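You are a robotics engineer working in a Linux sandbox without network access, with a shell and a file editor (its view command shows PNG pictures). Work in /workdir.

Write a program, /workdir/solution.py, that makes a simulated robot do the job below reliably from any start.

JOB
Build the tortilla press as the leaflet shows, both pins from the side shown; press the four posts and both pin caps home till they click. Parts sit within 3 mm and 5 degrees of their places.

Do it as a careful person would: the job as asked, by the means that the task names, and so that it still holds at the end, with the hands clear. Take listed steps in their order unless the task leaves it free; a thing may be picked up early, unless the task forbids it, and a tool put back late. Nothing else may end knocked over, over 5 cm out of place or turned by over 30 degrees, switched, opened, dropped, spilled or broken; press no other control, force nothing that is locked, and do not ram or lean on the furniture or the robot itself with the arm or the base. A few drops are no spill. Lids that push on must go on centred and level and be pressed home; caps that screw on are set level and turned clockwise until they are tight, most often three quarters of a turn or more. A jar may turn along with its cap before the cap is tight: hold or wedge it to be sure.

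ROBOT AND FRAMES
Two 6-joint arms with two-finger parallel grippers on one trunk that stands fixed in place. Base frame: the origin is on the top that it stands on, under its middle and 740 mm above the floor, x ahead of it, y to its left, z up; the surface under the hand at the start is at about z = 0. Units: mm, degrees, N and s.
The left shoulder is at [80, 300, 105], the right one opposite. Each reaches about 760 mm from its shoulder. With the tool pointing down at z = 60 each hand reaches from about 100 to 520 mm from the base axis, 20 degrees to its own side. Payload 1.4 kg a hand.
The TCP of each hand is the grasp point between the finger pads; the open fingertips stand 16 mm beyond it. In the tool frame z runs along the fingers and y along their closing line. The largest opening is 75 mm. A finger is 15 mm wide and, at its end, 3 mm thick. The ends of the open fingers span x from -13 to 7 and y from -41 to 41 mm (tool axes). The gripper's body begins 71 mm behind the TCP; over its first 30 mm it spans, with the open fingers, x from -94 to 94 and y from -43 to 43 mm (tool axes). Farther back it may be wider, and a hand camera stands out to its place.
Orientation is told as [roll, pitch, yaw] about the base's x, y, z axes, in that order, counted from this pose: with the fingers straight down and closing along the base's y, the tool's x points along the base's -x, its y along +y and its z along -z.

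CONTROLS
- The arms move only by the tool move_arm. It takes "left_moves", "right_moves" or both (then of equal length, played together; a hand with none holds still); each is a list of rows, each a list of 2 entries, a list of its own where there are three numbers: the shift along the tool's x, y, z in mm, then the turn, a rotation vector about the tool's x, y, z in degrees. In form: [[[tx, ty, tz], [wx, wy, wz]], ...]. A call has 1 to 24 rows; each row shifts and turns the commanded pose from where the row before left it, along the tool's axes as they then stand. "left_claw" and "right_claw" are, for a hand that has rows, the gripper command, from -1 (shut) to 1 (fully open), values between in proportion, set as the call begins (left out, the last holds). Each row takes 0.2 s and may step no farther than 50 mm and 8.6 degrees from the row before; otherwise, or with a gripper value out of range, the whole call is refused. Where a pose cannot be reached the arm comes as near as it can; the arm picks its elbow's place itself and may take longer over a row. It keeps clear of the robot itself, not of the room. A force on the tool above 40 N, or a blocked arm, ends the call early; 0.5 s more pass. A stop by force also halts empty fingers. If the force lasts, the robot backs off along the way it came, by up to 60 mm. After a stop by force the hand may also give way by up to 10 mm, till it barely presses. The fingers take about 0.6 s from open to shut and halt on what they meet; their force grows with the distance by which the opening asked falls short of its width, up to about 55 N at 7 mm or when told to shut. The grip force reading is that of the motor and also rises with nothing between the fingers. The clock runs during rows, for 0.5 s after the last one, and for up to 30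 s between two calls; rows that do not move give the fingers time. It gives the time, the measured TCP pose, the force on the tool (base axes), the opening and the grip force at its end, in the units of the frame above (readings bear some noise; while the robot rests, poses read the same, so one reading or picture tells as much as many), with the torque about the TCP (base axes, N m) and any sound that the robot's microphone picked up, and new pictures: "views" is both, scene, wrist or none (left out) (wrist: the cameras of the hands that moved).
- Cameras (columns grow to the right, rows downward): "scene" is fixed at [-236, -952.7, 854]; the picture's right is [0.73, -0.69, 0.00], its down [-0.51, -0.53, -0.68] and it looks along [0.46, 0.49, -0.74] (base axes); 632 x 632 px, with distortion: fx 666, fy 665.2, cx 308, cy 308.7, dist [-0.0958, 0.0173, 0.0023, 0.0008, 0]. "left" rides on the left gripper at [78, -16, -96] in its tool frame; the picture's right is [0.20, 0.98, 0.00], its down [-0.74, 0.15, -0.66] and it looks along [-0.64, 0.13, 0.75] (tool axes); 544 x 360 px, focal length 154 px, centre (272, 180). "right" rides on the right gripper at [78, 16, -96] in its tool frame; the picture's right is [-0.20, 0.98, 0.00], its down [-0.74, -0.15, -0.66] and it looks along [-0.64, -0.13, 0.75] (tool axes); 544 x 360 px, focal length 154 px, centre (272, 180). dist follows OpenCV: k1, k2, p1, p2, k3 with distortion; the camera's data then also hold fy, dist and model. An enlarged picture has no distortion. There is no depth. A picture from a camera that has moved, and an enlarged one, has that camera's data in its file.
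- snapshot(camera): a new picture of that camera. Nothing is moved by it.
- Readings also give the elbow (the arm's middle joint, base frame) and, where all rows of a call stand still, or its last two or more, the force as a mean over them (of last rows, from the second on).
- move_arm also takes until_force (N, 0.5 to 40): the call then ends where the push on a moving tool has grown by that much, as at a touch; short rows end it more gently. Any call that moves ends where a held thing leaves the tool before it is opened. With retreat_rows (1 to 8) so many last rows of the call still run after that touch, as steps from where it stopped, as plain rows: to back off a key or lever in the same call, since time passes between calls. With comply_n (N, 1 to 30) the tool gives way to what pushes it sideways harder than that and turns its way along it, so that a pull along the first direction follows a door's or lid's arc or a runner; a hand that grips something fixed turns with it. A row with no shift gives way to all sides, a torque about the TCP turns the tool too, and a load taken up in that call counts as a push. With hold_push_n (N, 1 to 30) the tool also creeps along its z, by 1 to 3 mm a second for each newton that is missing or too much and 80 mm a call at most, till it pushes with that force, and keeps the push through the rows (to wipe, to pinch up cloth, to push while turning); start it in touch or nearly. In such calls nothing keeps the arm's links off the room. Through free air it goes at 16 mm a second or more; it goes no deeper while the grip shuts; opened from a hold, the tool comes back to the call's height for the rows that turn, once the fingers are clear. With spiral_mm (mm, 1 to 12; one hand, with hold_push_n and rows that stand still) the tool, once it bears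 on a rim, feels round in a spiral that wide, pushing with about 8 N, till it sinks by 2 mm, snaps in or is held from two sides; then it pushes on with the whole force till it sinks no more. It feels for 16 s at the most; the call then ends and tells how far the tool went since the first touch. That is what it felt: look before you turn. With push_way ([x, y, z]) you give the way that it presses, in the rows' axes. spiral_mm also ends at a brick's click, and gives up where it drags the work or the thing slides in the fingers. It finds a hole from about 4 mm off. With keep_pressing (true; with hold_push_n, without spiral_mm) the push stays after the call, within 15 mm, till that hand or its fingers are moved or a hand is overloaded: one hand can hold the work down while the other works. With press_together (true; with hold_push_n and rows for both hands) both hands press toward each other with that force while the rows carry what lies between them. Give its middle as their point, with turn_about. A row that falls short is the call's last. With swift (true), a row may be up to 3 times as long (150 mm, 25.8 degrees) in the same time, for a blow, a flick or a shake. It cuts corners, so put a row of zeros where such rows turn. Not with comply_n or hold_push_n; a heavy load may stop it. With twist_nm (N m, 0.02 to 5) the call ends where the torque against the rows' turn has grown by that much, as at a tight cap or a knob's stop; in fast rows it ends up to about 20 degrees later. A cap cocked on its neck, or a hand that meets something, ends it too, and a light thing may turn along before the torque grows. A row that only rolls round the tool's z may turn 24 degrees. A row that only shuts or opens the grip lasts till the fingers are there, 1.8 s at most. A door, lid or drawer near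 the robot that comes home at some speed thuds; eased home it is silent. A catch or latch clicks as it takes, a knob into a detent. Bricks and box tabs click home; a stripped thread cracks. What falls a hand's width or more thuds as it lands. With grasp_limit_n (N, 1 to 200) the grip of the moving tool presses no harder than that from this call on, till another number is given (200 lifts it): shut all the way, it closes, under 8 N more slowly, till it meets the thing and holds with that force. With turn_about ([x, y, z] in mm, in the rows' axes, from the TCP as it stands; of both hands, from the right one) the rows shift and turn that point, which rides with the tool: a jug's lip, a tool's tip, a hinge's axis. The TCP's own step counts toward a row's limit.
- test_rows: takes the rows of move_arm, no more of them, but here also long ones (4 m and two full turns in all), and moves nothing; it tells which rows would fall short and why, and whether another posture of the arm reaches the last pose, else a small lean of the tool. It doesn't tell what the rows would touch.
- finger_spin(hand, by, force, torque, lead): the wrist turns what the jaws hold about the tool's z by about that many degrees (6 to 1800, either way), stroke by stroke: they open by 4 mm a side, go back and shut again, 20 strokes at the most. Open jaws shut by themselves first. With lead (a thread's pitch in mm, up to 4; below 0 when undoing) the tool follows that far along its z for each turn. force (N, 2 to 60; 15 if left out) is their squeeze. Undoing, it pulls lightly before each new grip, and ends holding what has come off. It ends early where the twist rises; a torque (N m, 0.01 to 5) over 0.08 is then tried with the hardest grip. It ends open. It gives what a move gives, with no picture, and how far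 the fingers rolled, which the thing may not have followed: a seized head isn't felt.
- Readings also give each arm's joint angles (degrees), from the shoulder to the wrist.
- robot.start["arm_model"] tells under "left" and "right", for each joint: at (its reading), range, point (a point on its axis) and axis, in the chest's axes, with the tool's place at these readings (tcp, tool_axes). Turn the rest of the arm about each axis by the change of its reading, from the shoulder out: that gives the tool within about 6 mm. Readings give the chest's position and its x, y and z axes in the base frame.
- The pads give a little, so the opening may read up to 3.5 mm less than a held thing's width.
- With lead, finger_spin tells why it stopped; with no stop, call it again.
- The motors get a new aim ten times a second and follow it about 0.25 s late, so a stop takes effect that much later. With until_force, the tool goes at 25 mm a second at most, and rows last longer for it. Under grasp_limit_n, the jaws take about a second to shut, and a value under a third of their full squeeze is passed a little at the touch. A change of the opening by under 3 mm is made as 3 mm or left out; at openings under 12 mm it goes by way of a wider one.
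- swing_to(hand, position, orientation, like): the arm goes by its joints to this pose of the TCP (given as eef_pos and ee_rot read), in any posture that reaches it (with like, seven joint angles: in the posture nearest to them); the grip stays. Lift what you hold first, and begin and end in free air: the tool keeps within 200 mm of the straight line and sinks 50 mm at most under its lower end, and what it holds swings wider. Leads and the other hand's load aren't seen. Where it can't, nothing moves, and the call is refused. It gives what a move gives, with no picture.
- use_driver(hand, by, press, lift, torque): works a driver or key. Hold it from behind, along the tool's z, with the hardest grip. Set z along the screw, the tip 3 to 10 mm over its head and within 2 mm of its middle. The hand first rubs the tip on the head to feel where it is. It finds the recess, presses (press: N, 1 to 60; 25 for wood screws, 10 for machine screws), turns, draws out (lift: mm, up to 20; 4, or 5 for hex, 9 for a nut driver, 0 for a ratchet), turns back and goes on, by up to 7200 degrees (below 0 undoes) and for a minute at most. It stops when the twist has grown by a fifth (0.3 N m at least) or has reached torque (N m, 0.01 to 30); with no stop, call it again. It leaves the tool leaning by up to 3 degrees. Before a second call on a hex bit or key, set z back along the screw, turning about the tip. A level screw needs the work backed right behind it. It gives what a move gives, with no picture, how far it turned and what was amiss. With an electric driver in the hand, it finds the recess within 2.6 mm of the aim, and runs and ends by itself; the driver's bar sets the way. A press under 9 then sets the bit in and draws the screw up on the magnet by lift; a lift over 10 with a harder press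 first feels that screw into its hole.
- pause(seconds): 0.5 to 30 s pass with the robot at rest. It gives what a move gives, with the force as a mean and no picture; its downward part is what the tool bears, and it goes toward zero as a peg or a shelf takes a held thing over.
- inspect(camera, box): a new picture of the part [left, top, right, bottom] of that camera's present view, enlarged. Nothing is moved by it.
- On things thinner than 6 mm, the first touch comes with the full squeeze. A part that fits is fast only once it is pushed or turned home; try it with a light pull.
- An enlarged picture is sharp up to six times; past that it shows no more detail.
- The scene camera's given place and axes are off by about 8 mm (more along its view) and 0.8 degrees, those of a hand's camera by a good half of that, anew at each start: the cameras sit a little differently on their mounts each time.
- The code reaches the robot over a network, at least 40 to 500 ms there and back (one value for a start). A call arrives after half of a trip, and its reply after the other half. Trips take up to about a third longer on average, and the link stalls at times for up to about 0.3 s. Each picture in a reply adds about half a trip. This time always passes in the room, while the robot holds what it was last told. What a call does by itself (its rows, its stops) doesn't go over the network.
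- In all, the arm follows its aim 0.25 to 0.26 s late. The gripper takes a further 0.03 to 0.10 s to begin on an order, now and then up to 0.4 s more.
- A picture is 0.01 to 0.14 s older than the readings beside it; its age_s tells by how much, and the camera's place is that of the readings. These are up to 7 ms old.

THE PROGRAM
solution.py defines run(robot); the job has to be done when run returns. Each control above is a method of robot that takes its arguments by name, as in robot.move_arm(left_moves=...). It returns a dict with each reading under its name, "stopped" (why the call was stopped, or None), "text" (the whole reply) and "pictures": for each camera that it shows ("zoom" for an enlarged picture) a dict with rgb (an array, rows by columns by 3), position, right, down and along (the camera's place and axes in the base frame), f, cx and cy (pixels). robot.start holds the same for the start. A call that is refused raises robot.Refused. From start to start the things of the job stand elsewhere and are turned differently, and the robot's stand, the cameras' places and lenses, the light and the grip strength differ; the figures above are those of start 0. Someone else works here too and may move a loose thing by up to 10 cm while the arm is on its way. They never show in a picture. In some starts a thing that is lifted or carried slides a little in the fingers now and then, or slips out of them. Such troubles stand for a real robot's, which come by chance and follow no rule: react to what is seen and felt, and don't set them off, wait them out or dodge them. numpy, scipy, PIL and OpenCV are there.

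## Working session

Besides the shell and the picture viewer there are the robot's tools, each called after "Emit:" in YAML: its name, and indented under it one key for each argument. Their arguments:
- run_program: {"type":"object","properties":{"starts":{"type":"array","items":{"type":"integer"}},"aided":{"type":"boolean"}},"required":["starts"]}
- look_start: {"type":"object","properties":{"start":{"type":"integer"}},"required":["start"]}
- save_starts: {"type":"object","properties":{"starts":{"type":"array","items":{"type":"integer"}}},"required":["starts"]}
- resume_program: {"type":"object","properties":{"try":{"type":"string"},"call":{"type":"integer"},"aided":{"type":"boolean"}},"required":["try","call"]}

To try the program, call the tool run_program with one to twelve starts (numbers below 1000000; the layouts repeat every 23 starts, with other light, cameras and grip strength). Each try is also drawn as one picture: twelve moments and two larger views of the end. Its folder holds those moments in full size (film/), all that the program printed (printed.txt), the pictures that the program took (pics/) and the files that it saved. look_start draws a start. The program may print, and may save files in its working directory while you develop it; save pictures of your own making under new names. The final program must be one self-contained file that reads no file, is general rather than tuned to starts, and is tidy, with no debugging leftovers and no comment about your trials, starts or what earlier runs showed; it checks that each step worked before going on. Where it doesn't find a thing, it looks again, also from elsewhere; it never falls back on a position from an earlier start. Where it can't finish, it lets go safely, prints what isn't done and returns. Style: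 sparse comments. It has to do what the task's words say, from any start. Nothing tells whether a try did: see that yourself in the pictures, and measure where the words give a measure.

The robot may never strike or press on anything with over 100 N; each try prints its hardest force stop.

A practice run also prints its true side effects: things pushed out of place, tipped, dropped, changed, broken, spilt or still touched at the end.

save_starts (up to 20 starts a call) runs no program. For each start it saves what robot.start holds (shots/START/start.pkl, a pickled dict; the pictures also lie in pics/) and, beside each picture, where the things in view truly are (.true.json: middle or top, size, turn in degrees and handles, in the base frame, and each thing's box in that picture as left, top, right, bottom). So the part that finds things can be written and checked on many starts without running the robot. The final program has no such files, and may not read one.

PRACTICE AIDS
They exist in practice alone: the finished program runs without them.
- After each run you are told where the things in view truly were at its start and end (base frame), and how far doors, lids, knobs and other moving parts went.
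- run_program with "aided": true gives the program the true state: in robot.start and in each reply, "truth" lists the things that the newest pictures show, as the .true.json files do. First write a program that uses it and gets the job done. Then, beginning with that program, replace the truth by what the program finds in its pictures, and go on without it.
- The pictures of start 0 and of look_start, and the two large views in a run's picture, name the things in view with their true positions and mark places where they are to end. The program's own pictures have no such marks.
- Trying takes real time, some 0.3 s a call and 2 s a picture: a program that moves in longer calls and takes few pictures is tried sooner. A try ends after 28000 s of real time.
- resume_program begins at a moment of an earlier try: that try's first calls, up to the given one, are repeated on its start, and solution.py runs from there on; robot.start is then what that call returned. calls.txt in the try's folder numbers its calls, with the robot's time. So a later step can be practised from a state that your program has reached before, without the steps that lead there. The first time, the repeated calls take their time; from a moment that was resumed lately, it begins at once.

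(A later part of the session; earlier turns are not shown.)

```bash
cd /workdir; cat src/f_cell.py
```

```text
def table_grid(step):
    x, y = np.meshgrid(np.arange(-60, 760, step), np.arange(-860, 860, step))
    return np.column_stack([x.ravel(), y.ravel(), np.zeros(x.size)])


Match = namedtuple("Match", "merit agreed seen worst")


class Lost(Trouble):
    def __init__(self, thing):
        super().__init__(f"the {thing.name} is not seen where it was expected")
        self.thing = thing


class Part(Thing):
    """A thing that rests on the table or on its parent, with the doubt about its pose (room axes)."""
    STILL = np.array([1.5, 1.5, 0.2, 0.15, 0.15, 0.6])
    PUT = np.array([2.5, 2.5, 0.3, 0.5, 0.5, 3.0])

    def __init__(self, name, shape, T=None, parent=None):
        super().__init__(name, shape, T)
        self.parent, self.doubt, self.floor, self.built = parent, self.PUT, None, False

    def middle(self):
        C = self.shape.corners()
        return apply(self.T, (C.min(0) + C.max(0)) / 2)

    def corners(self):
        return apply(self.T, self.shape.corners())

    def level(self):
        if self.floor is not None:
            up = self.T[:3, np.abs(self.T[2, :3]).argmax()]
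            up, c = up * np.sign(up[2]), self.middle()
            if self.name == "pin":
                up = unit(Z - self.T[:3, 1] * (self.T[2, 1] + np.radians(PIN_SLOPE)))
            self.T = pose(rot(unit(np.cross(up, Z)) * np.degrees(np.arccos(min(up[2], 1)))), c) @ shift(*-c) @ self.T
        low = self.corners()[:, 2].min()
        if self.floor is not None or low < 3:
            self.T = shift(0, 0, (self.floor or 0) - low) @ self.T


class Cell:
    """The robot, what it knows of the table, and how it looks and gets about."""
    IN_HAND = np.array([2.0, 0.4, 2.0, 1.2, 3.0, 1.0])
    PAD = shift(-0.5, 0, 9)

    def __init__(self, robot):
        self.robot, self.things, self.clicks = robot, [], 0
        self.pictures = dict(robot.start["pictures"])
        self.arms = [Arm(self, side) for side in ("left", "right")]
        self.scene = Thing("scene camera", T=camera_pose(self.picture("scene")))
        stand = Shape().solid(beam(0 * Z, 85 * Z, 54)).solid(beam((0, 0, 60), (-180, 0, 720), 27))
        for arm in self.arms:
            foot = arm.chain.foot * (1, 1, 0)
            stand.solid(foot + corners_of((-35, -104, 30), (34, 104, 58)))
        self.stand = Thing("stand", stand, np.eye(4))
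        eye, along = self.scene.T[:3, 3], self.scene.T[:3, 2]
        grid, self.rests = table_grid(30), {}
        centre = eye - along * eye[2] / along[2]
        self.keep_in_sight(grid[(np.linalg.norm(grid - centre, axis=1) < 400) & (grid[:, 0] > 60)])

    def picture(self, camera):
        if camera not in self.pictures:
            self.pictures[camera] = self.robot.snapshot(camera=camera)["pictures"][camera]
        return self.pictures[camera]

    def named(self, name):
        return [t for t in self.things if t.name == name]

    def other(self, arm):
        return self.arms[self.arms[0] is arm]

    def move(self, **call):
        reply = self.robot.move_arm(**call)
        for arm in self.arms:
            arm.take_readings(reply)
        return self.listen(reply)

    def push(self, pushes, force):
        """Each hand holds its pose and pushes at its point along its direction; true if the robot does so."""
        ends = {arm: (arm.aim, arm.chain.tool(np.clip(arm.loaded(T, point, force * way), *Chain.ENDS)))
                for arm, (T, point, way) in pushes.items()}
        shares = eased(min(max(apart(*pair)[0] for pair in ends.values()) / 6, 20))
        reply = self.move(**{arm.side + "_moves": arm.rows_to([between(*pair, s) for s in shares])
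                             for arm, pair in ends.items()})
        last = re.search(r"out of reach.*?row (\d+)", reply["text"])
        for arm, pair in ends.items():
            if reply["stopped"]:
                arm.aim = arm.read
            elif last:
                arm.aim = between(*pair, np.append(0, shares)[int(last[1]) - 1:][:2].mean())
        return not (reply["stopped"] or last)

    def press(self, pushes):
        """Pushes harder and harder, then lets off; true if something clicked."""
        clicks = self.clicks
        for force in range(2, 51, 4):
            going = self.push(pushes, force)
            log('  press', force, *[(twist(inv(T) @ arm.hand.T).round(1), arm.force) for arm, (T, _, _) in pushes.items()])
            if not going or self.clicks > clicks:
                break
        self.push(pushes, 0)
        return self.clicks > clicks

    def listen(self, reply):
        self.clicks += any("heard" in line and ("snap" in line or "click" in line)
                           for line in reply["text"].lower().splitlines())
        return reply

    def carry(self, thing, T, but=()):
        """Gives a thing a new pose and takes along what lies on it."""
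        change, thing.T = T @ inv(thing.T), T
        for t in self.things:
            if t.parent is thing and t not in but:
                self.carry(t, change @ t.T, but)

    def screens(self, eye):
        for arm in self.arms:
            arm.dress()
        out = [(self.stand, 3)] + [(t, 0.7) for t in self.things]
        out += [(arm.hand, 0.9 if arm is eye else 3) for arm in self.arms]
        return out + [(arm.limbs, 3) for arm in self.arms if arm is not eye]

    def view(self, eye, picture):
        """eye is an arm, or None for the scene camera."""
        return View(picture, eye.hand if eye else self.scene, eye.mount if eye else np.eye(4), self.screens(eye))

    def enlarge(self, eye, box):
        reply = self.robot.inspect(camera=eye.side if eye else "scene", box=[int(v) for v in box])
        return self.listen(reply)["pictures"]["zoom"]

    def frame(self, eye, points, margin):
        """The box round some points in a camera's plain picture, that picture's size, and its pixels per mm."""
        p = self.picture(eye.side if eye else "scene")
        size = np.array(p["rgb"].shape[1::-1])
        C = apply(inv(eye.hand.T @ eye.mount if eye else self.scene.T), points)
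        depth = np.maximum(C[:, 2:], 30)
        xy = C[:, :2] / depth
        xy = xy * (1 + p.get("dist", [0])[0] * np.minimum((xy ** 2).sum(1, keepdims=True), 1))
        lo, hi = (np.clip(p["f"] * v + (p["cx"], p["cy"]), 0, size)
                  for v in ((xy - margin / depth).min(0), (xy + margin / depth).max(0)))
        return lo, hi, size, p["f"] / np.median(depth)

    def zoom(self, eye, points, margin=10):
        lo, hi, size, _ = self.frame(eye, points, margin)
        half = size / 2 * max(1 / 6, *((hi - lo) / size))
        middle = np.clip((lo + hi) / 2, half, size - half)
        return self.view(eye, self.enlarge(eye, [*(middle - half), *(middle + half)]))

    def mosaic(self, eye, points, detail):
        """One picture of some points, put together from enlarged ones, with about so many pixels per mm."""
        lo, hi, size, plain = self.frame(eye, points, 0)
        counts = np.ceil((hi - lo + 1) / size * np.clip(0.9 * detail / plain, 1, 6)).astype(int)
        half = size / 2 * np.clip(1.06 * ((hi - lo) / counts / size).max(), 1 / 6, 1)
        middles = [np.clip(lo + (hi - lo) * (np.array(at) + 0.5) / counts, half, size - half)
                   for at in np.ndindex(*counts)]
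        tiles = [self.enlarge(eye, [*(middle - half), *(middle + half)]) for middle in middles]
        f = np.median([t["f"] for t in tiles])
        spans = np.array([(np.array([(0, 0), size]) - (t["cx"], t["cy"])) * f / t["f"] for t in tiles])
        origin = spans[:, 0].min(0)
        rgb = np.zeros((*np.int32(spans[:, 1].max(0) - origin)[::-1], 3), np.uint8)
        for t, span in zip(tiles, spans):
            scale = f / t["f"]
            warp = np.column_stack([scale * np.eye(2), span[0] - origin + (scale - 1) / 2])
            cv2.warpAffine(np.ascontiguousarray(t["rgb"]), warp, rgb.shape[1::-1], rgb, cv2.INTER_LINEAR,
                           cv2.BORDER_TRANSPARENT)
        return self.view(eye, dict(rgb=rgb, f=f, cx=-origin[0], cy=-origin[1]))

    def witness(self, eye, thing, focus, margin):
        """A further view with its camera fitted to the thing, or None if it shows too little of that."""
        view = self.zoom(eye, focus, margin)
        camera = view.carrier = Thing(T=view.carrier.T)
        spreads = [(shift(*thing.middle()), np.hypot(thing.doubt, (4, 4, 3, 0.4, 0.4, 0.7)))]
        spreads += [(eye.hand.T, eye.spread())] if eye else []
        camera.T = thing.T @ inv(search([view], thing, spreads)) @ camera.T
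        share, count = fit([(view, thing)], [camera], [Tie(None, camera, *spreads[0])])[0]
        return view if share > 0.65 and share * count > 40 else None

    def observe(self, arm, resting, focus, margin=10, witness=None, play=IN_HAND):
        """Refines the poses of a hand, of resting things (tied to the first) and, given play, of what it holds."""
        views = [self.zoom(arm, focus, margin + 2 * np.linalg.norm(arm.spread()[:3]))] + [witness] * bool(witness)
        for thing in resting:
            thing.level()
        hidden = [t for t in resting if all(len(view.samples(t)[0]) < 16 for view in views)]
        if hidden == resting and arm.held:
            return
        resting = [t for t in resting[:-1] if t not in hidden] + resting[-1:]
        everything = self.things + [view.carrier for view in views]
        before, results = [t.T for t in everything], []
        for times in (1, 2.5, 5):
            results.append((self.match(arm, views, resting, times, play), [(t.T, t.covariance) for t in everything]))
            for t, T in zip(everything, before):
                t.T = T
            if results[-1][0].agreed > 0.76:
                break
        match, state = max(results, key=lambda r: r[0].merit)
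        if match.seen < 0.5:
            raise Lost(match.worst)
        for t, (T, covariance) in zip(everything, state):
            t.T, t.covariance = T, covariance
        arm.learn()
        for thing in resting:
            thing.doubt = np.minimum(thing.doubt, Part.STILL if thing.floor is not None else 1.5)

    def match(self, arm, views, resting, times, play):
        """Fits all poses with so many times the usual doubt; what strays far has to fit the better for it."""
        root, held, cameras = resting[0], [arm.held] * bool(arm.held and play.any()), [view.carrier for view in views]
        spreads = {t: (shift(*t.middle()), t.doubt * (times, times, 1, 1, 1, times)) for t in resting}
        ties = [Tie(None, root, *spreads[root]), Tie(None, arm.hand, arm.hand.T, arm.spread())]
        ties += [Tie(root, camera, spreads[root][0], (3, 3, 3, 0.5, 0.5, 0.5)) for camera in cameras[1:]]
        loose, in_hand = [Tie(root, t, *spreads[t]) for t in resting[1:]], times * play
        if held:
            loose.append(Tie(arm.hand, Thing(T=arm.hand.T @ arm.first_grip), arm.hand.T @ self.PAD, in_hand))
            loose[-1].b = arm.held
        T = search(views[:1], root, [spreads[root], (arm.hand.T, arm.spread() * (0.8 + 0.4 * times))])
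        arm.set_hand(root.T @ inv(T) @ arm.hand.T)
        was = root.T
        fit([(view, root) for view in views], [root] + cameras, ties)
        root.T, now = was, root.T
        self.carry(root, now)
        arm.set_hand(arm.hand.T)
        for thing in resting[1:]:
            self.carry(thing, search(views, thing, [(shift(*thing.middle()), spreads[thing][1])], 600))
        if held:
            arm.held.T = search(views, arm.held, [(arm.hand.T @ self.PAD, in_hand)], 900)
        things, was = resting + held, [t.T for t in resting]
        quality = fit([(view, thing) for view in views for thing in things], things + cameras, ties + loose, 4.0)
        for thing, T in zip(resting, was):
            thing.T, now = T, thing.T
            self.carry(thing, now, resting)
        if not held:
            arm.set_hand(arm.hand.T)
        shares, counts = np.reshape(quality, (len(views), len(things), 2)).T
        seen = (shares * np.minimum(1, shares * counts / 15)).max(1)
        seen = np.minimum(seen, [lengthwise(views, t, t.name == "lever") + 0.08 for t in things])
        agreed = np.minimum(np.average(shares, 1, np.minimum(counts, 50) + 1e-6), seen)
        strain = sum(((times * tie.strain()) ** 2).sum() for tie in ties[:1] + loose)
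        return Match(agreed.sum() - min(0.008 * strain, 0.25), agreed.min(), seen.min(), things[seen.argmin()])

    def gaps(self, centres, radii, ignore=()):
        """How far each ball is from the table and the things on it."""
        out = centres[:, 2] - radii
        for thing in self.things + [self.stand]:
            if thing not in ignore:
                P = apply(inv(thing.T), centres)
                for solid in thing.shape.solids:
                    if (((P - solid.centre) ** 2).sum(1) < (solid.radius + radii + 30) ** 2).any():
                        out = np.minimum(out, solid.distance(P) - radii)
        return out

    def drop(self, part, way=-Z):
        """How far a part can go before it touches something."""
        P = apply(part.T, part.shape.edges[::10, :3])
        return next((d for d in range(0, 400, 2) if self.gaps(P + d * way, np.zeros(len(P)), [part]).min() < 0), 0)

    def room(self, arm, T, gap, ignore=(), q=None):
        """The clearance of each ball of the arm as a multiple of what it should have."""
        q = arm.rough_joints(T) if q is None else q
        centres, radii = arm.balls(T, gap, q)
        needed = np.minimum(1.3 + 0.07 * np.linalg.norm(centres - apply(T, self.PAD[:3, 3]), axis=1), 16)
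        needed[:24] = 2.0
        gaps, (shoulder, elbow) = self.gaps(centres, radii, ignore), arm.bones(q)[:2]
        P, axis = centres[:-Arm.LIMB_BALLS] - shoulder, unit(elbow - shoulder)
        own = np.linalg.norm(P - np.outer(np.maximum(P @ axis, 0), axis), axis=1) - radii[:len(P)] - 40
        gaps[:len(P)] = np.minimum(gaps[:len(P)], own)
        return gaps / needed

    @staticmethod
    def spacing(a, b):
        return (np.linalg.norm(a[0][:, None] - b[0], axis=2) - a[1][:, None] - b[1]).min()

    def freedom(self, arm, q, gap):
        T, other = arm.true_pose(q, arm.errors), self.other(arm)
        free = self.room(arm, T, gap, [arm.held], q)
        free[:24] /= 5
        free = [free.min()]
        mine, theirs = arm.balls(T, gap, q), other.balls(other.hand.T, other.gap, other.q)
        if arm.held:
            P = np.vstack([arm.held.shape.edges[::14, :3], arm.held.shape.corners()])
            load = apply(T @ arm.grip, P), np.zeros(len(P))
            free.append(self.gaps(*load, [arm.held]).min() / 12)
            mine = np.vstack([mine[0], load[0]]), np.concatenate([mine[1], load[1]])
        return min(*free, self.spacing(mine, theirs) / 30)

    def raised(self, arm, q, up, back):
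        T = arm.chain.tool(q)
        out = (T[:3, 3] - arm.chain.foot) * (1, 1, 0)
        inward = unit(out) * min(back, max(np.linalg.norm(out) - 230, 0))
        return np.clip(arm.chain.joints(shift(*(up * Z - inward)) @ T), Chain.LOW + (1, 1, 12, 1, 1, 1), Chain.HIGH - 1)

    def route(self, arm, goal, gap):
        """A way by the joints that keeps clear of everything known, or None."""
        ends = [self.freedom(arm, q, gap) for q in (arm.q, goal)]
        best = (0.55, None)
        for up, back in ((0, 0), (30, 0), (65, 15), (60, 110), (110, 60), (120, 200), (190, 130), (200, 300)):
            path = [arm.q] + [self.raised(arm, q, up, back) for q in (arm.q, goal) if up] + [goal]
            Q = np.vstack([np.linspace(a, b, 2 + int(np.abs((b - a) * (1, 1, 1, 0.5, 0.5, 0.4)).max() / 2.5))[1:]
                           for a, b in zip(path, path[1:])])
            least = 9
            for q in Q[:-1]:
                wanted = min(1.5, *(max(0.8 * e, 0.05) + np.abs(q - p).max() / 25 for e, p in zip(ends, (arm.q, goal))))
                least = min(least, (self.freedom(arm, q, gap) - min(0, *ends)) / wanted)
                if least < best[0]:
                    break
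            if least > best[0] and "would meet" not in arm.objection(Q):
                best = least, path
            if best[0] >= 1:
                break
        return best[1]

    def rise(self, arm):
        """Lifts an empty hand till its fingers could shut on nothing."""
        height = max(range(0, 71, 10),
                     key=lambda h: min(self.freedom(arm, arm.rough_joints(backed(arm.hand.T, h)), 0), 1))
        if height:
            arm.lift(height)

    def travel(self, arm, goal, gap=None):
        """Goes to a pose or to joint angles."""
        goal = arm.joints_for(goal) if goal.ndim == 2 else goal
        if arm.chain.slack(goal) < -3:
            raise Trouble(f"the {arm.side} hand cannot reach its aim")
        if gap is not None and gap < arm.gap - 2:
            self.rise(arm)
        widest = max(arm.gap, gap or 0)
        path = self.route(arm, goal, widest)
        if path is None:
            raise Trouble(f"the {arm.side} hand finds no free way")
        if arm.follow(path, gap)["stopped"] or apart(arm.read, arm.chain.tool(goal))[0] > 25:
            raise Trouble(f"the {arm.side} hand was stopped on its way")

    def parked(self, arm):
        return np.abs(self.rests[arm] - arm.q).max() < 5

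    def park(self, arm):
        """Sends an arm to wait; the other one goes first if it bars the way."""
        if not self.parked(arm):
            try:
                self.travel(arm, self.rests[arm])
            except Trouble:
                for mover in (self.other(arm), arm):
                    self.travel(mover, self.rests[mover])

    def keep_in_sight(self, points):
        """Chooses for each arm a place to wait where it hides few of the points from the scene camera."""
        eye = self.scene.T[:3, 3]
        rays = (points - eye) / np.linalg.norm(points - eye, axis=1, keepdims=True)

        def cost(arm, q):
            centres, radii = arm.balls(arm.chain.tool(q), 75, q)
            hidden = ((centres - eye) ** 2).sum(1) - (rays @ (centres - eye).T) ** 2 < (radii + 10) ** 2
            return hidden.any(1).mean() + abs(q[0]) / 1500 + q[1] / 800

        for arm in self.arms:
            choices = [np.array([swing * arm.sign, *bends, 0, 0.0])
                       for swing in range(55, 131, 15) for bends in ((-18, 105, 70), (0, 88, 69))]
            self.rests[arm] = min(choices, key=lambda q: cost(arm, q))

    def overlook(self, target, distance, ways=(-Z,), arms=None, showing=None):
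        """Has a hand's camera look at a point in about one of the ways; it may have to show a thing's points."""
        sight = pose(rot(-Y * 14))
        leaning = [unit(way + lean * side) for way in ways for lean in (0.02, 0.3, 0.6, 1.0) for side in spokes(way, 8)]
        poses = np.array([pose(np.column_stack([x, np.cross(z, x), z]), target - far * distance * z) @ inv(sight)
                          for far in (1, 0.8) for z in leaning for x in spokes(z, 12)])
        choices = []
        for arm in arms or self.arms:
            q = arm.rough_joints(poses @ shift(*-arm.mount[:3, 3]))
            slack, probe = arm.chain.slack(q), self.view(arm, self.picture(arm.side))
            probe.screens = [(t, margin) for t, margin in probe.screens if t is not arm.hand]
            facing = (poses[:, :3, :3] @ sight[:3, 2] @ np.transpose(ways)).max(1)
            cost = 6 * (1 - facing) + np.abs(q - arm.q).max(1) / 400
            cost += np.maximum(15 - slack, 0) / 30 + 1 - np.linalg.norm(poses[:, :3, 3] - target, axis=1) / distance
            choices += [(c, arm, joints, probe) for c, joints in zip(cost[slack > 3], q[slack > 3])]
        for _, arm, q, probe in sorted(choices, key=lambda c: c[0])[:150 * len(ways)]:
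            probe.carrier = Thing(T=arm.true_pose(q, arm.errors))
            if probe.carrier.T[2, 3] > 125 and (not showing or probe.shows(*showing).mean() > 0.85):
                if self.freedom(arm, q, arm.gap) > 2 and self.route(arm, q, arm.gap):
                    self.travel(arm, q)
                    return arm
        return None

    def find_fingers(self, arm):
        """Finds where the hand's camera truly sits from the outline of the fingers."""
        camera, sights = Thing(T=np.eye(4)), []
        for gap, half in ((75, 84), (24, 57)):
            if abs(arm.gap - gap) > 3:
                arm.set_gap(gap)
            p = self.picture(arm.side)
            box = [p["cx"] - half, p["cy"] - half / 1.5, p["cx"] + half, p["cy"] + half / 1.5]
            fingers = gripper_shape(arm.gap)
            fingers.solids = []
            sights.append((View(self.enlarge(arm, box), camera, arm.mount), Thing("fingers", fingers, np.eye(4))))
        spread = (arm.mount, np.array([4.5, 4.5, 8, 0.4, 0.4, 0.4]))
        tie, results = Tie(None, camera, *spread), []
        for view, fingers in sights:
            camera.T = np.eye(4)
            camera.T = inv(search([view], fingers, [spread], 3000))
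            results.append((min(share for share, _ in fit(sights, [camera], [tie], 8.0)), camera.T))
        share, T = max(results, key=lambda r: r[0])
        if share > 0.7:
            arm.mount = T @ arm.mount
        return share > 0.7
```

```bash
cd /workdir; sed -n 1,330p src/i_job.py
```

```text
ROUND, SPINS = ("pin", "cap"), range(-45, 46, 15)
FIRM, LEAD = 38.0, 1.1


def tip_up(seat, angle):
    """Pushing a pin tilts the soft wrist and dips the tip, which jams it; a tip that is led high frees itself."""
    return about(seat[:3, 3], angle * X) @ seat


class Missing(Trouble):
    """A part was not found in a whole search."""


class Builder:
    def __init__(self, cell):
        self.cell, self.survey = cell, Survey(cell)
        self.base = next(t for t in self.survey.missing if t.name == "base")
        self.failed, self.awkward, self.pins = [], Counter(), {}
        self.aimed, self.taken, self.caught = None, None, False

    def find(self, name):
        """The nearest loose part of that name; it is looked for if none is known."""
        for again in (True, False):
            parts = [t for t in self.cell.named(name) if not t.built]
            if parts and self.base in self.cell.things:
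                return min(parts, key=lambda t: (self.awkward[t], np.linalg.norm(t.middle() - self.base.middle())))
            if again:
                self.survey.run(("base", name))
        raise Missing(f"the {'base' if parts else name} cannot be found")

    def bar(self, name):
        return next((t for t in self.cell.named(name) if t.built), None) or self.find(name)

    @staticmethod
    def holds(arm):
        return arm.width - 5 < arm.gap < arm.width + 3

    def check_grip(self, arm):
        if not self.holds(arm):
            raise Lost(arm.held)

    def check_stayed(self, arm, tray, focus):
        """A light tray could have come up with the part that was taken from it."""
        self.cell.observe(arm, [tray], focus, 70, play=np.zeros(6))

    def prepare(self):
        for arm in self.cell.arms:
            found = self.cell.find_fingers(arm)
            self.cell.park(arm)
            if not found:
                self.cell.find_fingers(arm)
        self.survey.run(PARTS, thorough=True)
        self.find("base")

    def withdraw(self):
        """Empties the hands and takes them out of the way."""
        for arm in self.cell.arms:
            arm.aim, part = arm.read, arm.held
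            if part and part.built:
                self.let_go(arm, self.taken[1], self.base, None)
            elif part:
                self.put_back(arm)
                arm.held = None
                self.survey.forget(part)
            if arm.hand.T[2, 3] < 150:
                arm.lift(45)
        for arm in self.cell.arms:
            self.cell.park(arm)

    def put_back(self, arm):
        """Returns a part to where it was taken from, or else sets it down below the hand, as long as it is held."""
        tool, opening = self.taken
        away = apart(arm.hand.T, backed(tool, 40))[0] > 12
        if away and arm.gap > 3:
            arm.lift(55)
        if away and arm.gap > 3:
            try:
                self.cell.park(self.cell.other(arm))
                self.cell.travel(arm, backed(tool, 40))
            except Trouble:
                tool = shift(0, 0, -self.cell.drop(arm.held)) @ arm.hand.T
        for height, pace in ((10, 12), (0, 4)):
            if arm.gap > 3:
                arm.glide(backed(tool, height), pace, touching=not height)
        if arm.gap > 3:
            self.let_go(arm, opening, None, None)

    def recover(self, trouble):
        """Gives up what is no longer certain, and looks for it anew."""
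        self.failed += [self.aimed] * bool(self.aimed)
        self.aimed = None
        self.withdraw()
        if isinstance(trouble, Lost):
            thing = trouble.thing
            thing.built &= thing.name not in BARS or BARS[thing.name].x in self.pins
            self.survey.forget(self.base if thing.built else thing)
        if isinstance(trouble, Missing):
            for thing in [t for t in self.cell.things if not t.built and t.name not in ("base", "leaflet")]:
                self.survey.forget(thing)
        self.survey.run()
        self.find("base")

    def pick(self, part, step, lift):
        """Takes a part, unless a close look shows that the plan does not suit it."""
        cell, arm, g, planned = self.cell, step.arm, step.grasp, part.T
        on_part = inv(part.T) @ step.source[1] @ g.T
        resting = [part.parent, part] if part.parent else [part]
        self.aimed = arm, part.T @ on_part
        cell.park(cell.other(arm))
        cell.travel(arm, backed(part.T @ on_part, 40), g.opening)
        for height in (22, 22, None):
            aimed = inv(arm.hand.T) @ part.T
            cell.observe(arm, resting, part.corners(), 45 if part.parent else 14)
            distance, angle = apart(planned @ on_part, part.T @ on_part)
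            if distance > 12 or angle > 12 or not arm.can_hold(part.T @ on_part):
                return False
            distance, angle = apart(aimed @ on_part, inv(arm.hand.T) @ part.T @ on_part)
            if distance < 4 and angle < 3 or height is None:
                break
            arm.settle(backed(part.T @ on_part, height))
        arm.settle(backed(part.T @ on_part, 18))
        arm.settle(part.T @ on_part, 8, 2)
        arm.set_gap(0)
        self.taken = arm.hand.T, g.opening
        slip = (inv(arm.hand.T) @ part.T @ on_part)[:3, 3]
        arm.held, arm.width = part, g.width
        arm.grip = arm.first_grip = shift(slip[0], 0, slip[2]) @ inv(g.T)
        part.parent = part.floor = None
        self.check_grip(arm)
        if lift:
            arm.lift(lift)
            arm.loosen(2 * (part.name in BARS))
            self.check_grip(arm)
        if lift and resting[0] not in (part, self.base):
            self.check_stayed(arm, resting[0], apply(planned, part.shape.corners()))
        return True

    def let_go(self, arm, opening, parent, floor):
        part, arm.held = arm.held, None
        part.parent, part.floor, part.doubt = parent, floor, Part.PUT
        arm.set_gap(opening)
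        arm.lift(40)
        part.level()

    def put_down(self, part, step):
        cell, arm, (station, target) = self.cell, step.arm, step.target
        floor, was = apply(target, part.shape.corners())[:, 2].min(), self.base.T
        cell.travel(arm, shift(0, 0, 40) @ target @ inv(arm.grip))
        for height in (8, None):
            self.check_grip(arm)
            if station.on:
                cell.observe(arm, [self.base], np.vstack([part.corners(), apply(target, part.shape.corners())]), 45)
                target, was = self.base.T @ inv(was) @ target, self.base.T
            if height:
                arm.settle(shift(0, 0, height) @ target @ inv(arm.grip), 12)
        arm.glide(shift(0, 0, -0.8) @ target @ inv(arm.grip), 3, touching=True)
        self.let_go(arm, step.grasp.opening, station.on, floor)

    def leeway(self, part, poses):
        """How much room each pose leaves all round the part, on whatever it would lie."""
        points = np.vstack([part.shape.corners(), part.shape.edges[::25, :3]])
        P = points @ poses[:, :3, :3].transpose(0, 2, 1) + poses[:, None, :3, 3]
        floor, room = P[..., 2].min(), np.full(P.shape[:2], np.inf)
        P[..., 2] = floor + 5
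        for thing in [t for t in self.cell.things if t is not part] + [self.cell.stand]:
            for solid in thing.shape.solids:
                if apply(thing.T, solid.corners)[:, 2].max() > floor + 3:
                    room = np.minimum(room, solid.distance(apply(inv(thing.T), P)))
        return room.min(1)

    def post_stations(self, post):
        width, height, _ = POSTS[post.name]
        standing = [flat(x, y, yaw, DECK)
                    for x, y in ((-25, -55), (-25, 0), (-25, 55), (25, -55), (25, 55)) for yaw in range(0, 180, 20)]
        lying = [flat(0, y, yaw, DECK + z) @ pose(rot(turn)) @ shift(0, 0, -height / 2) for y in (-50, 0, 50)
                 for z, turn, step in ((8, 90 * X, 20), (width / 2, 90 * Y, 30)) for yaw in range(0, 360, step)]
        poses = self.base.T @ np.array(standing + lying)
        return [Station([T, T @ HALF_TURN], on=self.base) for T in poses[self.leeway(post, poses) > 10]]

    def table_stations(self, part):
        """Free places among the known things where a large part can be laid down, turned."""
        known = ConvexHull(np.vstack([t.corners()[:, :2] for t in self.cell.things])).equations
        grid, out = table_grid(15), []
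        grid = grid[((grid[:, :2] @ known[:, :2].T + known[:, 2]).max(1) < -40)
                    & (np.linalg.norm(grid - part.T[:3, 3], axis=1) < 260)]
        for yaw in range(0, 360, 30):
            poses = np.array([flat(x, y, yaw)
                              for x, y, _ in sorted(grid, key=lambda p: np.linalg.norm(p - part.T[:3, 3]))])
            for margin in (18, 8):
                poses_left = poses[self.leeway(part, poses) > margin]
                while len(poses_left):
                    T = poses_left[0]
                    out.append(Station([T], cost=apart(T, part.T)[0] / 150 + (margin < 18)))
                    poses_left = poses_left[np.linalg.norm(poses_left[:, :3, 3] - T[:3, 3], axis=1) > 70]
        return out

    def plan(self, part, grasps, stations):
        """The fingers turn a round part freely about its axis, and they right a post that lies askew."""
        poses = [part.T]
        if part.name in ROUND:
            poses = spun(part.T, SPINS if abs(part.T[2, 1]) < 0.9 else range(0, 360, 20))
        if part.name in POSTS and part.floor is None:
            poses = [part.T @ pose(rot(Z * turn)) for turn in range(-20, 21, 10)]
        return Planner(self.cell, part, grasps, [Station(poses), *stations], self.failed).solve()

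    def look_closely(self, arm, part):
        woods = [t for t in self.cell.things if KINDS[t.name].colour == "wood" and t is not part and not t.built]
        nearest = min(woods, key=lambda t: t.shape.solids[0].distance(apply(inv(t.T), part.middle())))
        part.doubt = np.maximum(part.doubt, Part.PUT)
        self.cell.observe(arm, [nearest, part], part.corners(), 45)

    def shove(self, part):
        """Pushes a part that the fingers cannot get round to where it has more room."""
        cell, middle, C, choices = self.cell, part.middle(), part.corners(), []
        for way, length, aside in product(spokes(Z, 36), (40, 80), (-4, 0, 4)):
            behind = middle * (1, 1, 0) + (((C - middle) @ way).min() - 14) * way + (C[:, 2].min() + 22) * Z
            moves = np.array([shift(*s * way) for s in range(0, length + 1, 10)])
            tools = moves @ pose(np.column_stack([way, np.cross(way, Z), -Z]), behind) @ shift(0, aside)
            free = np.minimum(self.leeway(part, moves @ part.T), 18)
            for arm in cell.arms if free.min() > min(free[0], 0) - 2 and free[-2] > max(free[0], 0) else ():
                room = min(cell.room(arm, T, 0, [part]).min() for T in (backed(tools[0], 30), *tools))
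                if room > 0 and arm.chain.slack(arm.rough_joints(tools)).min() > 4:
                    merit = free.mean() / 6 + min(room, 1.5) - length / 100 - abs(aside) / 10
                    choices.append((merit, arm, inv(part.T) @ tools[[0, -1]]))
        if choices:
            _, arm, ends = max(choices, key=lambda c: c[0])
            cell.park(cell.other(arm))
            cell.travel(arm, backed(part.T @ ends[0], 45), 0)
            self.look_closely(arm, part)
            arm.settle(backed(part.T @ ends[0], 25))
            arm.trace(part.T @ ends, 6)
            part.T = arm.hand.T @ inv(ends[0])

    def reconsider(self, part):
        """A part for which there is no plan gets, in turn, a close look, a new search round it, and a shove."""
        self.awkward[part] += 1
        turn = self.awkward[part] % 3
        near = [t for t in self.cell.things if np.linalg.norm(t.middle() - part.middle()) < 120]
        arm = turn != 2 and self.cell.overlook(part.middle(), 280)
        if arm:
            self.look_closely(arm, part)
        if turn == 0 and part.name in SMALL:
            self.shove(part)
        for thing in [t for t in near if turn != 1 and t.name in SMALL and not t.built]:
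            self.survey.forget(thing)

    def fetch(self, part, grasps, stations, goal, lift=38):
        """Takes up a part, if need be by way of other places, till a hand holds it as its goal needs."""
        for _ in range(9):
            try:
                step, *later = self.plan(part, grasps, [*(stations(part) if lift else []), goal])
            except Trouble:
                self.reconsider(part)
                raise
            if self.pick(part, step, lift):
                self.aimed = step.arm, step.target[1] @ step.grasp.T
                if not later:
                    return step
                self.put_down(part, step)
        raise Trouble(f"the {part.name} cannot be taken in the right way")

    def miss(self, part, seat, point=(0, 0, 0)):
        """How far a point of the part is from where it is in the seat, in the axes of the base."""
        return apply(inv(self.base.T) @ part.T, point) - apply(seat, point)

    def fit_post(self, name, side):
        cell, base, (width, height, x) = self.cell, self.base, POSTS[name]
        post = self.find(name)
        seat = shift(x, side * POST_Y, DECK - SOCKET_DEPTH)
        goal = Station([base.T @ seat, base.T @ seat @ HALF_TURN], [(0, 0, 45)], price=tilt_price(9))
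        step = self.fetch(post, post_grasps(width, height), self.post_stations, goal)
        arm = step.arm
        if step.target[1][:3, 0] @ base.T[:3, 0] < 0:
            seat = seat @ HALF_TURN

        def above(z):
            return base.T @ shift(0, 0, z) @ seat @ inv(arm.grip)

        def off_centre():
            return np.abs(self.miss(post, seat)[:2]).max()

        def look():
            cell.observe(arm, [base], apply(base.T @ seat, [(0, 0, 15), (0, 0, 60)]), 70)

        cell.travel(arm, above(45))
        self.check_grip(arm)
        look()
        for _ in range(14):
            for _ in range(3):
                arm.arrive(above(SOCKET_DEPTH + 4), 12 * Z)
                if off_centre() < 1.2:
                    break
            self.check_grip(arm)
            look()
            if off_centre() < 1.3:
                arm.glide(above(6), 4, touching=True)
                if self.miss(post, seat)[2] < SOCKET_DEPTH - 4.5:
                    break
                look()
        else:
            raise Trouble(f"the {name} does not find its socket")
        if not cell.press({arm: (above(0), apply(base.T @ seat, 0 * Z), -Z)}):
            raise Trouble(f"the {name} does not click")
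        self.let_go(arm, step.grasp.opening, base, None)
        cell.things.remove(post)
        base.shape = base.shape.joined(post.shape, seat)

    def look_at_press(self, arm, *parts):
        cell, base = self.cell, self.base
        focus = np.vstack([t.corners() for t in (base, *parts, arm.held) if t])
        cell.observe(arm, [base, *parts], base.corners(), 10, cell.witness(None, base, focus, 10))

    def crookedness(self, part):
        """How far the hole of the lid or lever is off along the press, and its free end across."""
        bar = BARS[part.name]
        return np.array([self.miss(part, bar.seat, bar.x * X)[0], self.miss(part, bar.seat, -bar.x * X)[1]])

    def roll_in(self, arm, part):
        """Brings a bar between its posts, rolled, so that one lower edge goes in first and guides the other."""
        base, bar = self.base, BARS[part.name]

        def edge(side):
            return np.array([88 * np.sign(bar.x), -15 * side, bar.z - 12 - bar.seat[2, 3]])

        def poised(aside, height, roll=12):
            tilt = about(edge(side), bar.pitch * Y) @ about(edge(side), roll * side * X)
            return shift(0, aside * side, 27 + height) @ bar.seat @ tilt
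```

```bash
cd /workdir; sed -n 330,643p src/i_job.py; cat src/j_run.py
```

```text
        def tool(T):
            return base.T @ T @ inv(arm.grip)

        def look(T):
            self.check_grip(arm)
            self.look_at_press(arm)
            log('  roll', part.name, side, self.miss(part, T, edge(side)).round(1), self.miss(part, T, -edge(side)).round(1), arm.force)
            return self.miss(part, T, edge(side))

        slacks = {}
        for side in (-1, 1):
            slacks[side] = arm.chain.slack(arm.joints_for(tool(poised(0, 0))))
        side = max(slacks, key=slacks.get)
        self.cell.travel(arm, tool(shift(*bar.hover) @ bar.seat))
        look(shift(*bar.hover) @ bar.seat)
        ready, dipped = poised(4.5, bar.clear), poised(4.5, -4.5)
        for _ in range(4):
            for _ in range(6):
                for _ in range(3):
                    arm.arrive(tool(ready), base.T[:3, :3] @ (0.4 * bar.hover[0], 0, 10))
                    if (np.abs(self.miss(part, ready, edge(side))) < (1, 1.6, 3)).all():
                        break
                if (np.abs(look(ready)) < (1.3, 2, 3)).all():
                    break
            arm.glide(tool(dipped), 6, touching=True)
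            off = look(dipped)
            if off[2] < 5:
                extra = shift(0, -off[1], -max(off[2], 0))
                rolling = dipped, poised(-4, -4.5), poised(-3.5, -5.5, 0), poised(-1, -14, 0)
                arm.trace([tool(extra @ T) for T in rolling], 4)
                if look(poised(0, -14, 0))[2] < 7:
                    return
            arm.glide(tool(ready), 6, touching=True)
        raise Trouble(f"the {part.name} does not go between its posts")

    def set_down(self, arm, part, opening):
        base, bar, fix = self.base, BARS[part.name], np.zeros(2)
        scale = (0.3 if bar.x in self.pins else 1, 0.65)
        for _ in range(4):
            for _ in range(4):
                turn = about(bar.x * X, -np.degrees(fix[1] / bar.x / 2) * Z)
                arm.glide(base.T @ shift(fix[0], 0, 0.3) @ bar.seat @ turn @ inv(arm.grip), 3, touching=True)
                if np.abs(self.crookedness(part) * scale).max() < 0.7:
                    break
                fix = np.clip(fix - self.crookedness(part) * 0.8, -5, 5)
            self.check_grip(arm)
            self.look_at_press(arm)
            log('  set', part.name, fix.round(1), self.crookedness(part).round(1), self.miss(part, bar.seat).round(1), arm.force)
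            if np.abs(self.crookedness(part) * scale).max() < 1.1:
                break
        self.let_go(arm, opening, base, None)
        part.doubt = np.array([2, 2, 2, 1, 1, 1.0])
        self.look_at_press(arm, part)

    def turn_upright(self, part):
        """Rolls a bar that lies on its side so far that, let go, it tips onto its bottom."""
        up = np.sign(part.T[2, 1])
        tipped = about(-15 * up * Y, 30 * up * X)
        places = sorted(self.table_stations(part), key=lambda s: s.cost)[:40]
        step = self.fetch(part, side_grasps(up), lambda part: [], Station([s.poses[0] @ tipped for s in places]))
        self.put_down(part, step)
        part.T = step.target[1] @ inv(tipped)

    def lay(self, name):
        """Lays the lid or the lever between its posts, or puts it straight if it lies there already."""
        base, bar, part = self.base, BARS[name], self.bar(name)
        if abs(part.T[2, 1]) > 0.7:
            self.turn_upright(part)
        for tries in range(4):
            off = np.abs(self.miss(part, bar.seat, bar.x * X))
            inside = (off < (9, 3, 5)).all() and apart(part.T, base.T @ bar.seat)[1] < 8
            log('  lay', name, off.round(1), self.crookedness(part).round(1))
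            allowed = np.add((1.6 + (bar.x in self.pins), 2.6), 0.4 * tries)
            if inside and (np.abs(self.crookedness(part)) < allowed).all():
                part.built = True
                return
            goal = Station([base.T @ bar.seat], [(0, 0, 40), base.T[:3, :3] @ bar.hover], price=tilt_price(30))
            grasps = fitting(part.shape, bar_grasps(*bar.hold))
            step = self.fetch(part, grasps, self.table_stations, goal, 0 if inside else 38)
            if not inside:
                self.roll_in(step.arm, part)
            self.set_down(step.arm, part, step.grasp.opening)
        raise Trouble(f"the {name} does not lie straight")

    def review(self, name):
        """Takes a new look at the lid or the lever, and puts it straight if need be."""
        cell, part = self.cell, self.bar(name)
        for arm in cell.arms:
            cell.park(arm)
        arm = part.built and cell.overlook(self.base.middle(), 290)
        if arm:
            part.doubt = np.array([1.5, 2.5, 0.5, 0.3, 0.3, 1.2])
            self.look_at_press(arm, part)
        self.lay(name)

    def round_stations(self, part):
        out = []
        rest = shift(0, -30) @ about((0, 7.6, -8.9), -PIN_SLOPE * X) if part.name == "pin" else np.eye(4)
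        levels = {0: [(x, y) for x in (-80, 0, 80) for y in (-140, 140)]}
        if part.name == "cap":
            levels[DECK + PLATE] = [(x, y) for x in (-35, 35) for y in (-50, 50)]
        for z, spots in levels.items():
            poses = self.base.T @ np.array([flat(x, y, yaw, z + 8.9) @ rest
                                            for x, y in spots for yaw in range(0, 360, 30)])
            out += [Station(spun(T, SPINS), cost=1.0 * (z > 0), on=self.base)
                    for T in poses[self.leeway(part, poses) > 14]]
        return out

    def axle_station(self, seat, side, way, sight=1.0, alone=False):
        """A pin or cap at its seat, coming from one side; the hand's camera should look along it."""
        T, out = self.base.T @ seat, side * self.base.T[:3, 1]

        def price(arm, tools):
            ray = tools[..., :3, :] @ arm.mount[:, 3] - (T[:3, 3] - 40 * out)
            askew = np.degrees(np.arccos(ray @ out / np.linalg.norm(ray, axis=-1)))
            corners = tools[..., None, :3, :] @ np.column_stack([Planner.EXTREMES[:, :3], np.ones(4)])[:, :, None]
            beyond = (Planner.EXTREMES[:, 3] - (corners[..., 0] - self.base.T[:3, 3]) @ out).max(-1)
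            across = (sight == 0) | (np.abs(tools[..., :3, 1] @ out) < 0.5)
            fits = (arm.sign * out[1] > 0) & across & (alone | (beyond < -2))
            return np.where(fits, sight * (askew / 45) ** 2, np.inf)

        ways = [way * out, way * out + 35 * Z]
        return Station(spun(T, range(-45, 46, 5)), ways, -12 * out * (not alone), price=price)

    def spin_of(self, step, seat):
        return seat @ pose(rot(Y * rotvec((self.base.T @ seat)[:3, :3].T @ step.target[1][:3, :3])[1]))

    def look_at_pin(self, arm, seat, eye, play):
        cell, base, pin = self.cell, self.base, arm.held
        self.check_grip(arm)
        focus = np.vstack([pin.corners(), apply(base.T @ seat, (0, 8, 0))])
        witness = cell.witness(eye, base, focus, 70) or eye and cell.witness(None, base, focus, 80)
        cell.observe(arm, [base], focus, 60, witness, play)
        if witness:
            arm.first_grip = arm.grip
        log('  pin', self.miss(pin, seat).round(1), self.miss(pin, seat, 84 * Y).round(1), arm.force, base.T[:2, 3])

    def aim_pin(self, arm, seat):
        """Puts the tip before the hole. The hand's own camera cannot see the pin's slope, so the other hand watches."""
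        cell, base, pin = self.cell, self.base, arm.held
        play = Cell.IN_HAND * (1, 1, 1, 1, 0.45, 1)

        def at(out, up=0):
            return base.T @ shift(0, -out, up) @ seat @ inv(arm.grip)

        cell.travel(arm, at(92, 35))
        self.check_grip(arm)
        shaft = np.vstack([apply(T, np.outer(range(40, 76, 5), Y)) for T in (pin.T, at(85) @ arm.grip)])
        ways = [unit(base.T[:3, :3] @ (x, y, -0.55)) for x in (-1, 1) for y in (-0.9, 0, 0.9)]
        eye = cell.overlook(shaft.mean(0), 330, ways, [cell.other(arm)], (shaft, pin))
        self.look_at_pin(arm, seat, eye, play)
        arm.glide(at(92))
        for tries in range(10):
            arm.arrive(at(81), -12 * base.T[:3, 1], -3 * base.T[:3, 0])
            self.look_at_pin(arm, seat, eye, play)
            head, tip = (self.miss(pin, seat, y * Y)[::2] for y in (0, 84))
            if max(np.hypot(*head) - 0.6, np.hypot(*tip * (1, 0.5 if tip[1] > 0 else 0.9))) < 1.2 + 0.12 * tries:
                break
        return eye

    def slide_pin(self, arm, seat, eye, goal):
        """Slides the pin till it stands so far out, lining it up and wiggling where it sticks; true if it does."""
        base, pin, origin = self.base, arm.held, self.base.T @ seat

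        def at(place):
            lead = LEAD * (length > 0) + 0.5 * stalls * (length > 0 and out > 64)
            return arm.aim_for(base.T @ shift(0, -place) @ tip_up(seat, lead) @ inv(arm.grip))

        out, stalls = -self.miss(pin, seat)[1], 0
        length, start, read = out - goal, arm.aim, arm.read
        end = start @ inv(arm.aim_for(arm.hand.T)) @ arm.aim_for(shift(*length * base.T[:3, 1]) @ arm.hand.T)
        while (out - goal) * np.sign(length) > 4 + stalls / 2:
            stride, hole = min(abs(out - goal) + 1.5, 10 if stalls else 17), base.T @ seat
            if stalls == 5 or apart(origin, hole)[0] > 12:
                return False
            if stalls:
                length, start, end, read = out - goal, at(out), at(goal), arm.read
                arm.send(arm.steps([between(start, end, -3 / abs(length))], 5), touching=True)
                arm.wiggle(between(start, end, stride / abs(length)), (0.7 + 0.8 * stalls) * base.T[:3, :3].T[::2])
            else:
                gone = (arm.read - read)[:3, 3] @ base.T[:3, 1] / length
                arm.send(arm.steps([between(start, end, gone + stride / abs(length))], 5), touching=True)
            base.doubt = np.array([2, 4, 0.2, 0.15, 0.15, 1.5])
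            self.look_at_pin(arm, seat, eye, np.zeros(6))
            before, out = out, -self.miss(pin, seat)[1]
            dragged = apart(hole, base.T @ seat)[0]
            stalls = 0 if (before - out) * np.sign(length) - 2 * max(dragged - 1, 0) > 0.45 * stride else stalls + 1
        return True

    def fit_pin(self, name):
        """Puts a pin most of the way through; the rest is done together with its cap."""
        if self.failed:
            self.review(name)
        base, pin, x = self.base, self.find("pin"), BARS[name].x
        seat = shift(x, -POST_Y - 15.6, BARS[name].z)

        def inside():
            in_line = all(np.hypot(*self.miss(pin, seat, y * Y)[::2]) < 12 for y in (0, 84))
            return in_line and self.miss(pin, seat)[1] > -66

        started = inside()
        goal = self.axle_station(shift(0, -16) @ seat, -1, 70, alone=True)
        step = self.fetch(pin, pin_grasps(), self.round_stations, goal, 0 if started else 38)
        arm, seat = step.arm, self.spin_of(step, seat)
        eye = None if started else self.aim_pin(arm, tip_up(seat, LEAD))
        try:
            if not self.slide_pin(arm, seat, eye, 16):
                self.slide_pin(arm, seat, eye, 90)
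                raise Trouble("the pin does not go through")
        finally:
            if inside():
                pin.T = base.T @ shift(0, self.miss(pin, seat)[1]) @ seat
                self.let_go(arm, step.grasp.opening, base, None)
            elif self.holds(arm):
                arm.glide(shift(*-15 * base.T[:3, 1]) @ arm.hand.T, 5, touching=True)
        pin.built, self.pins[x] = True, pin

    def plan_backing(self, pin, home, cap, goal):
        """Chooses how a hand bears against the pin's head so that it and the hand at the cap leave each other room."""
        back = self.axle_station(home, -1, 30, 0)
        back.force, goal.force = FIRM * self.base.T[:3, 1], -FIRM * self.base.T[:3, 1]
        for part, grasps, station, opposite in ((cap, cap_grasps(), goal, back), (pin, head_pushes(), back, goal)):
            step = Planner(self.cell, part, grasps, [station] * 2).solve()[0]
            opposite.helper = station.postures(step.arm, step.target[1] @ step.grasp.T)
        return step.arm, self.spin_of(step, home) @ step.grasp.T

    def fit_cap(self, name):
        cell, base, cap, x, z = self.cell, self.base, self.find("cap"), BARS[name].x, BARS[name].z
        pin = self.pins[x]
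        seat, home = shift(x, POST_Y + 18, z), shift(x, -POST_Y - 15.6, z)
        goal = self.axle_station(seat, 1, 25)
        goal.opening = 25
        backer, bearing = self.plan_backing(pin, home, cap, goal)
        step = self.fetch(cap, cap_grasps(), self.round_stations, goal)
        arm, seat = step.arm, self.spin_of(step, seat)

        def at(out, up=0):
            return base.T @ shift(0, out, up) @ seat @ inv(arm.grip)

        def look():
            self.check_grip(arm)
            focus = np.vstack([cap.corners(), apply(base.T @ seat, (0, -10, 0))])
            cell.observe(arm, [base], focus, 70, cell.witness(None, base, focus, 80))
            log('  cap', self.miss(cap, seat, -9 * Y).round(1), arm.force, backer.force, base.T[:2, 3])

        def backing_at(out, up=0):
            return base.T @ shift(0, -out, up) @ bearing

        def pressed_home():
            for _ in range(10):
                arm.arrive(at(16), 12 * base.T[:3, 1])
                look()
                if np.hypot(*self.miss(cap, seat, -9 * Y)[::2]) < 1.6:
                    break
            arm.glide(at(5), 3, touching=True)
            way = base.T[:3, 1]
            if cell.press({arm: (at(0), apply(base.T @ seat, 0 * Y), -way),
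                           backer: (backing_at(0), apply(base.T @ home, -8 * Y), way)}):
                return True
            base.doubt = np.array([3, 4, 0.2, 0.15, 0.15, 1.5])
            arm.glide(at(20), 5, touching=True)

        cell.travel(arm, at(28, 35))
        look()
        arm.glide(at(28))
        behind = max(9 - self.miss(pin, home)[1], 25)
        cell.travel(backer, backing_at(behind, 30), 0)
        for up in (0, None):
            cell.observe(backer, [base], pin.corners(), 70, cell.witness(None, base, pin.corners(), 80))
            if up is not None:
                backer.settle(backing_at(behind, up), 8, 2)
        backer.glide(backing_at(0), 4, touching=True)
        pin.T = base.T @ home
        try:
            cap.built = any(pressed_home() for _ in range(4))
        finally:
            span = apart(arm.hand.T, backer.hand.T)[0]
            backer.glide(backing_at(25), 8, touching=True)
            self.caught = apart(arm.hand.T, backer.hand.T)[0] < span + 10
            log('  span', apart(arm.hand.T, backer.hand.T)[0] - span)
            if cap.built:
                self.let_go(arm, goal.opening, base, None)
            else:
                arm.glide(at(28), 8, touching=True)
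        if self.caught:
            raise Trouble(f"the {backer.side} hand is caught on the pin and stays there")
        if not cap.built:
            raise Trouble("the cap does not click")
        backer.lift(35)

    def steps(self):
        """The leaflet's steps in their order."""
        out = [("finding the parts", self.prepare, ())]
        out += [(f"the {label} {name}", self.fit_post, (name, side))
                for name in POSTS for label, side in (("left", 1), ("right", -1))]
        for name in BARS:
            out += [(f"the {name}", self.lay, (name,)), (f"the {name}'s pin", self.fit_pin, (name,)),
                    (f"the {name}'s cap", self.fit_cap, (name,)), (f"the check of the {name}", self.review, (name,))]
        return out

    def attempt(self, action, arguments=(), recovering=True):
        self.failed, patience, trouble = [], 12, None
        while patience > 0 and not self.caught:
            try:
                if trouble and recovering:
                    self.recover(trouble)
                action(*arguments)
                self.aimed = None
                return True
            except Exception as error:
                print(f"Trouble: {error}.")
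                trouble, patience = error, patience - (6 if isinstance(error, Missing) else 1)
        return False


def run(robot):
    builder = Builder(Cell(robot))
    steps = builder.steps()
    while steps and builder.attempt(*steps[0][1:]):
        steps.pop(0)
    builder.attempt(builder.withdraw, recovering=False)
    print("Not done: " + ", ".join(step[0] for step in steps) + "." if steps else "The press is built.")
```

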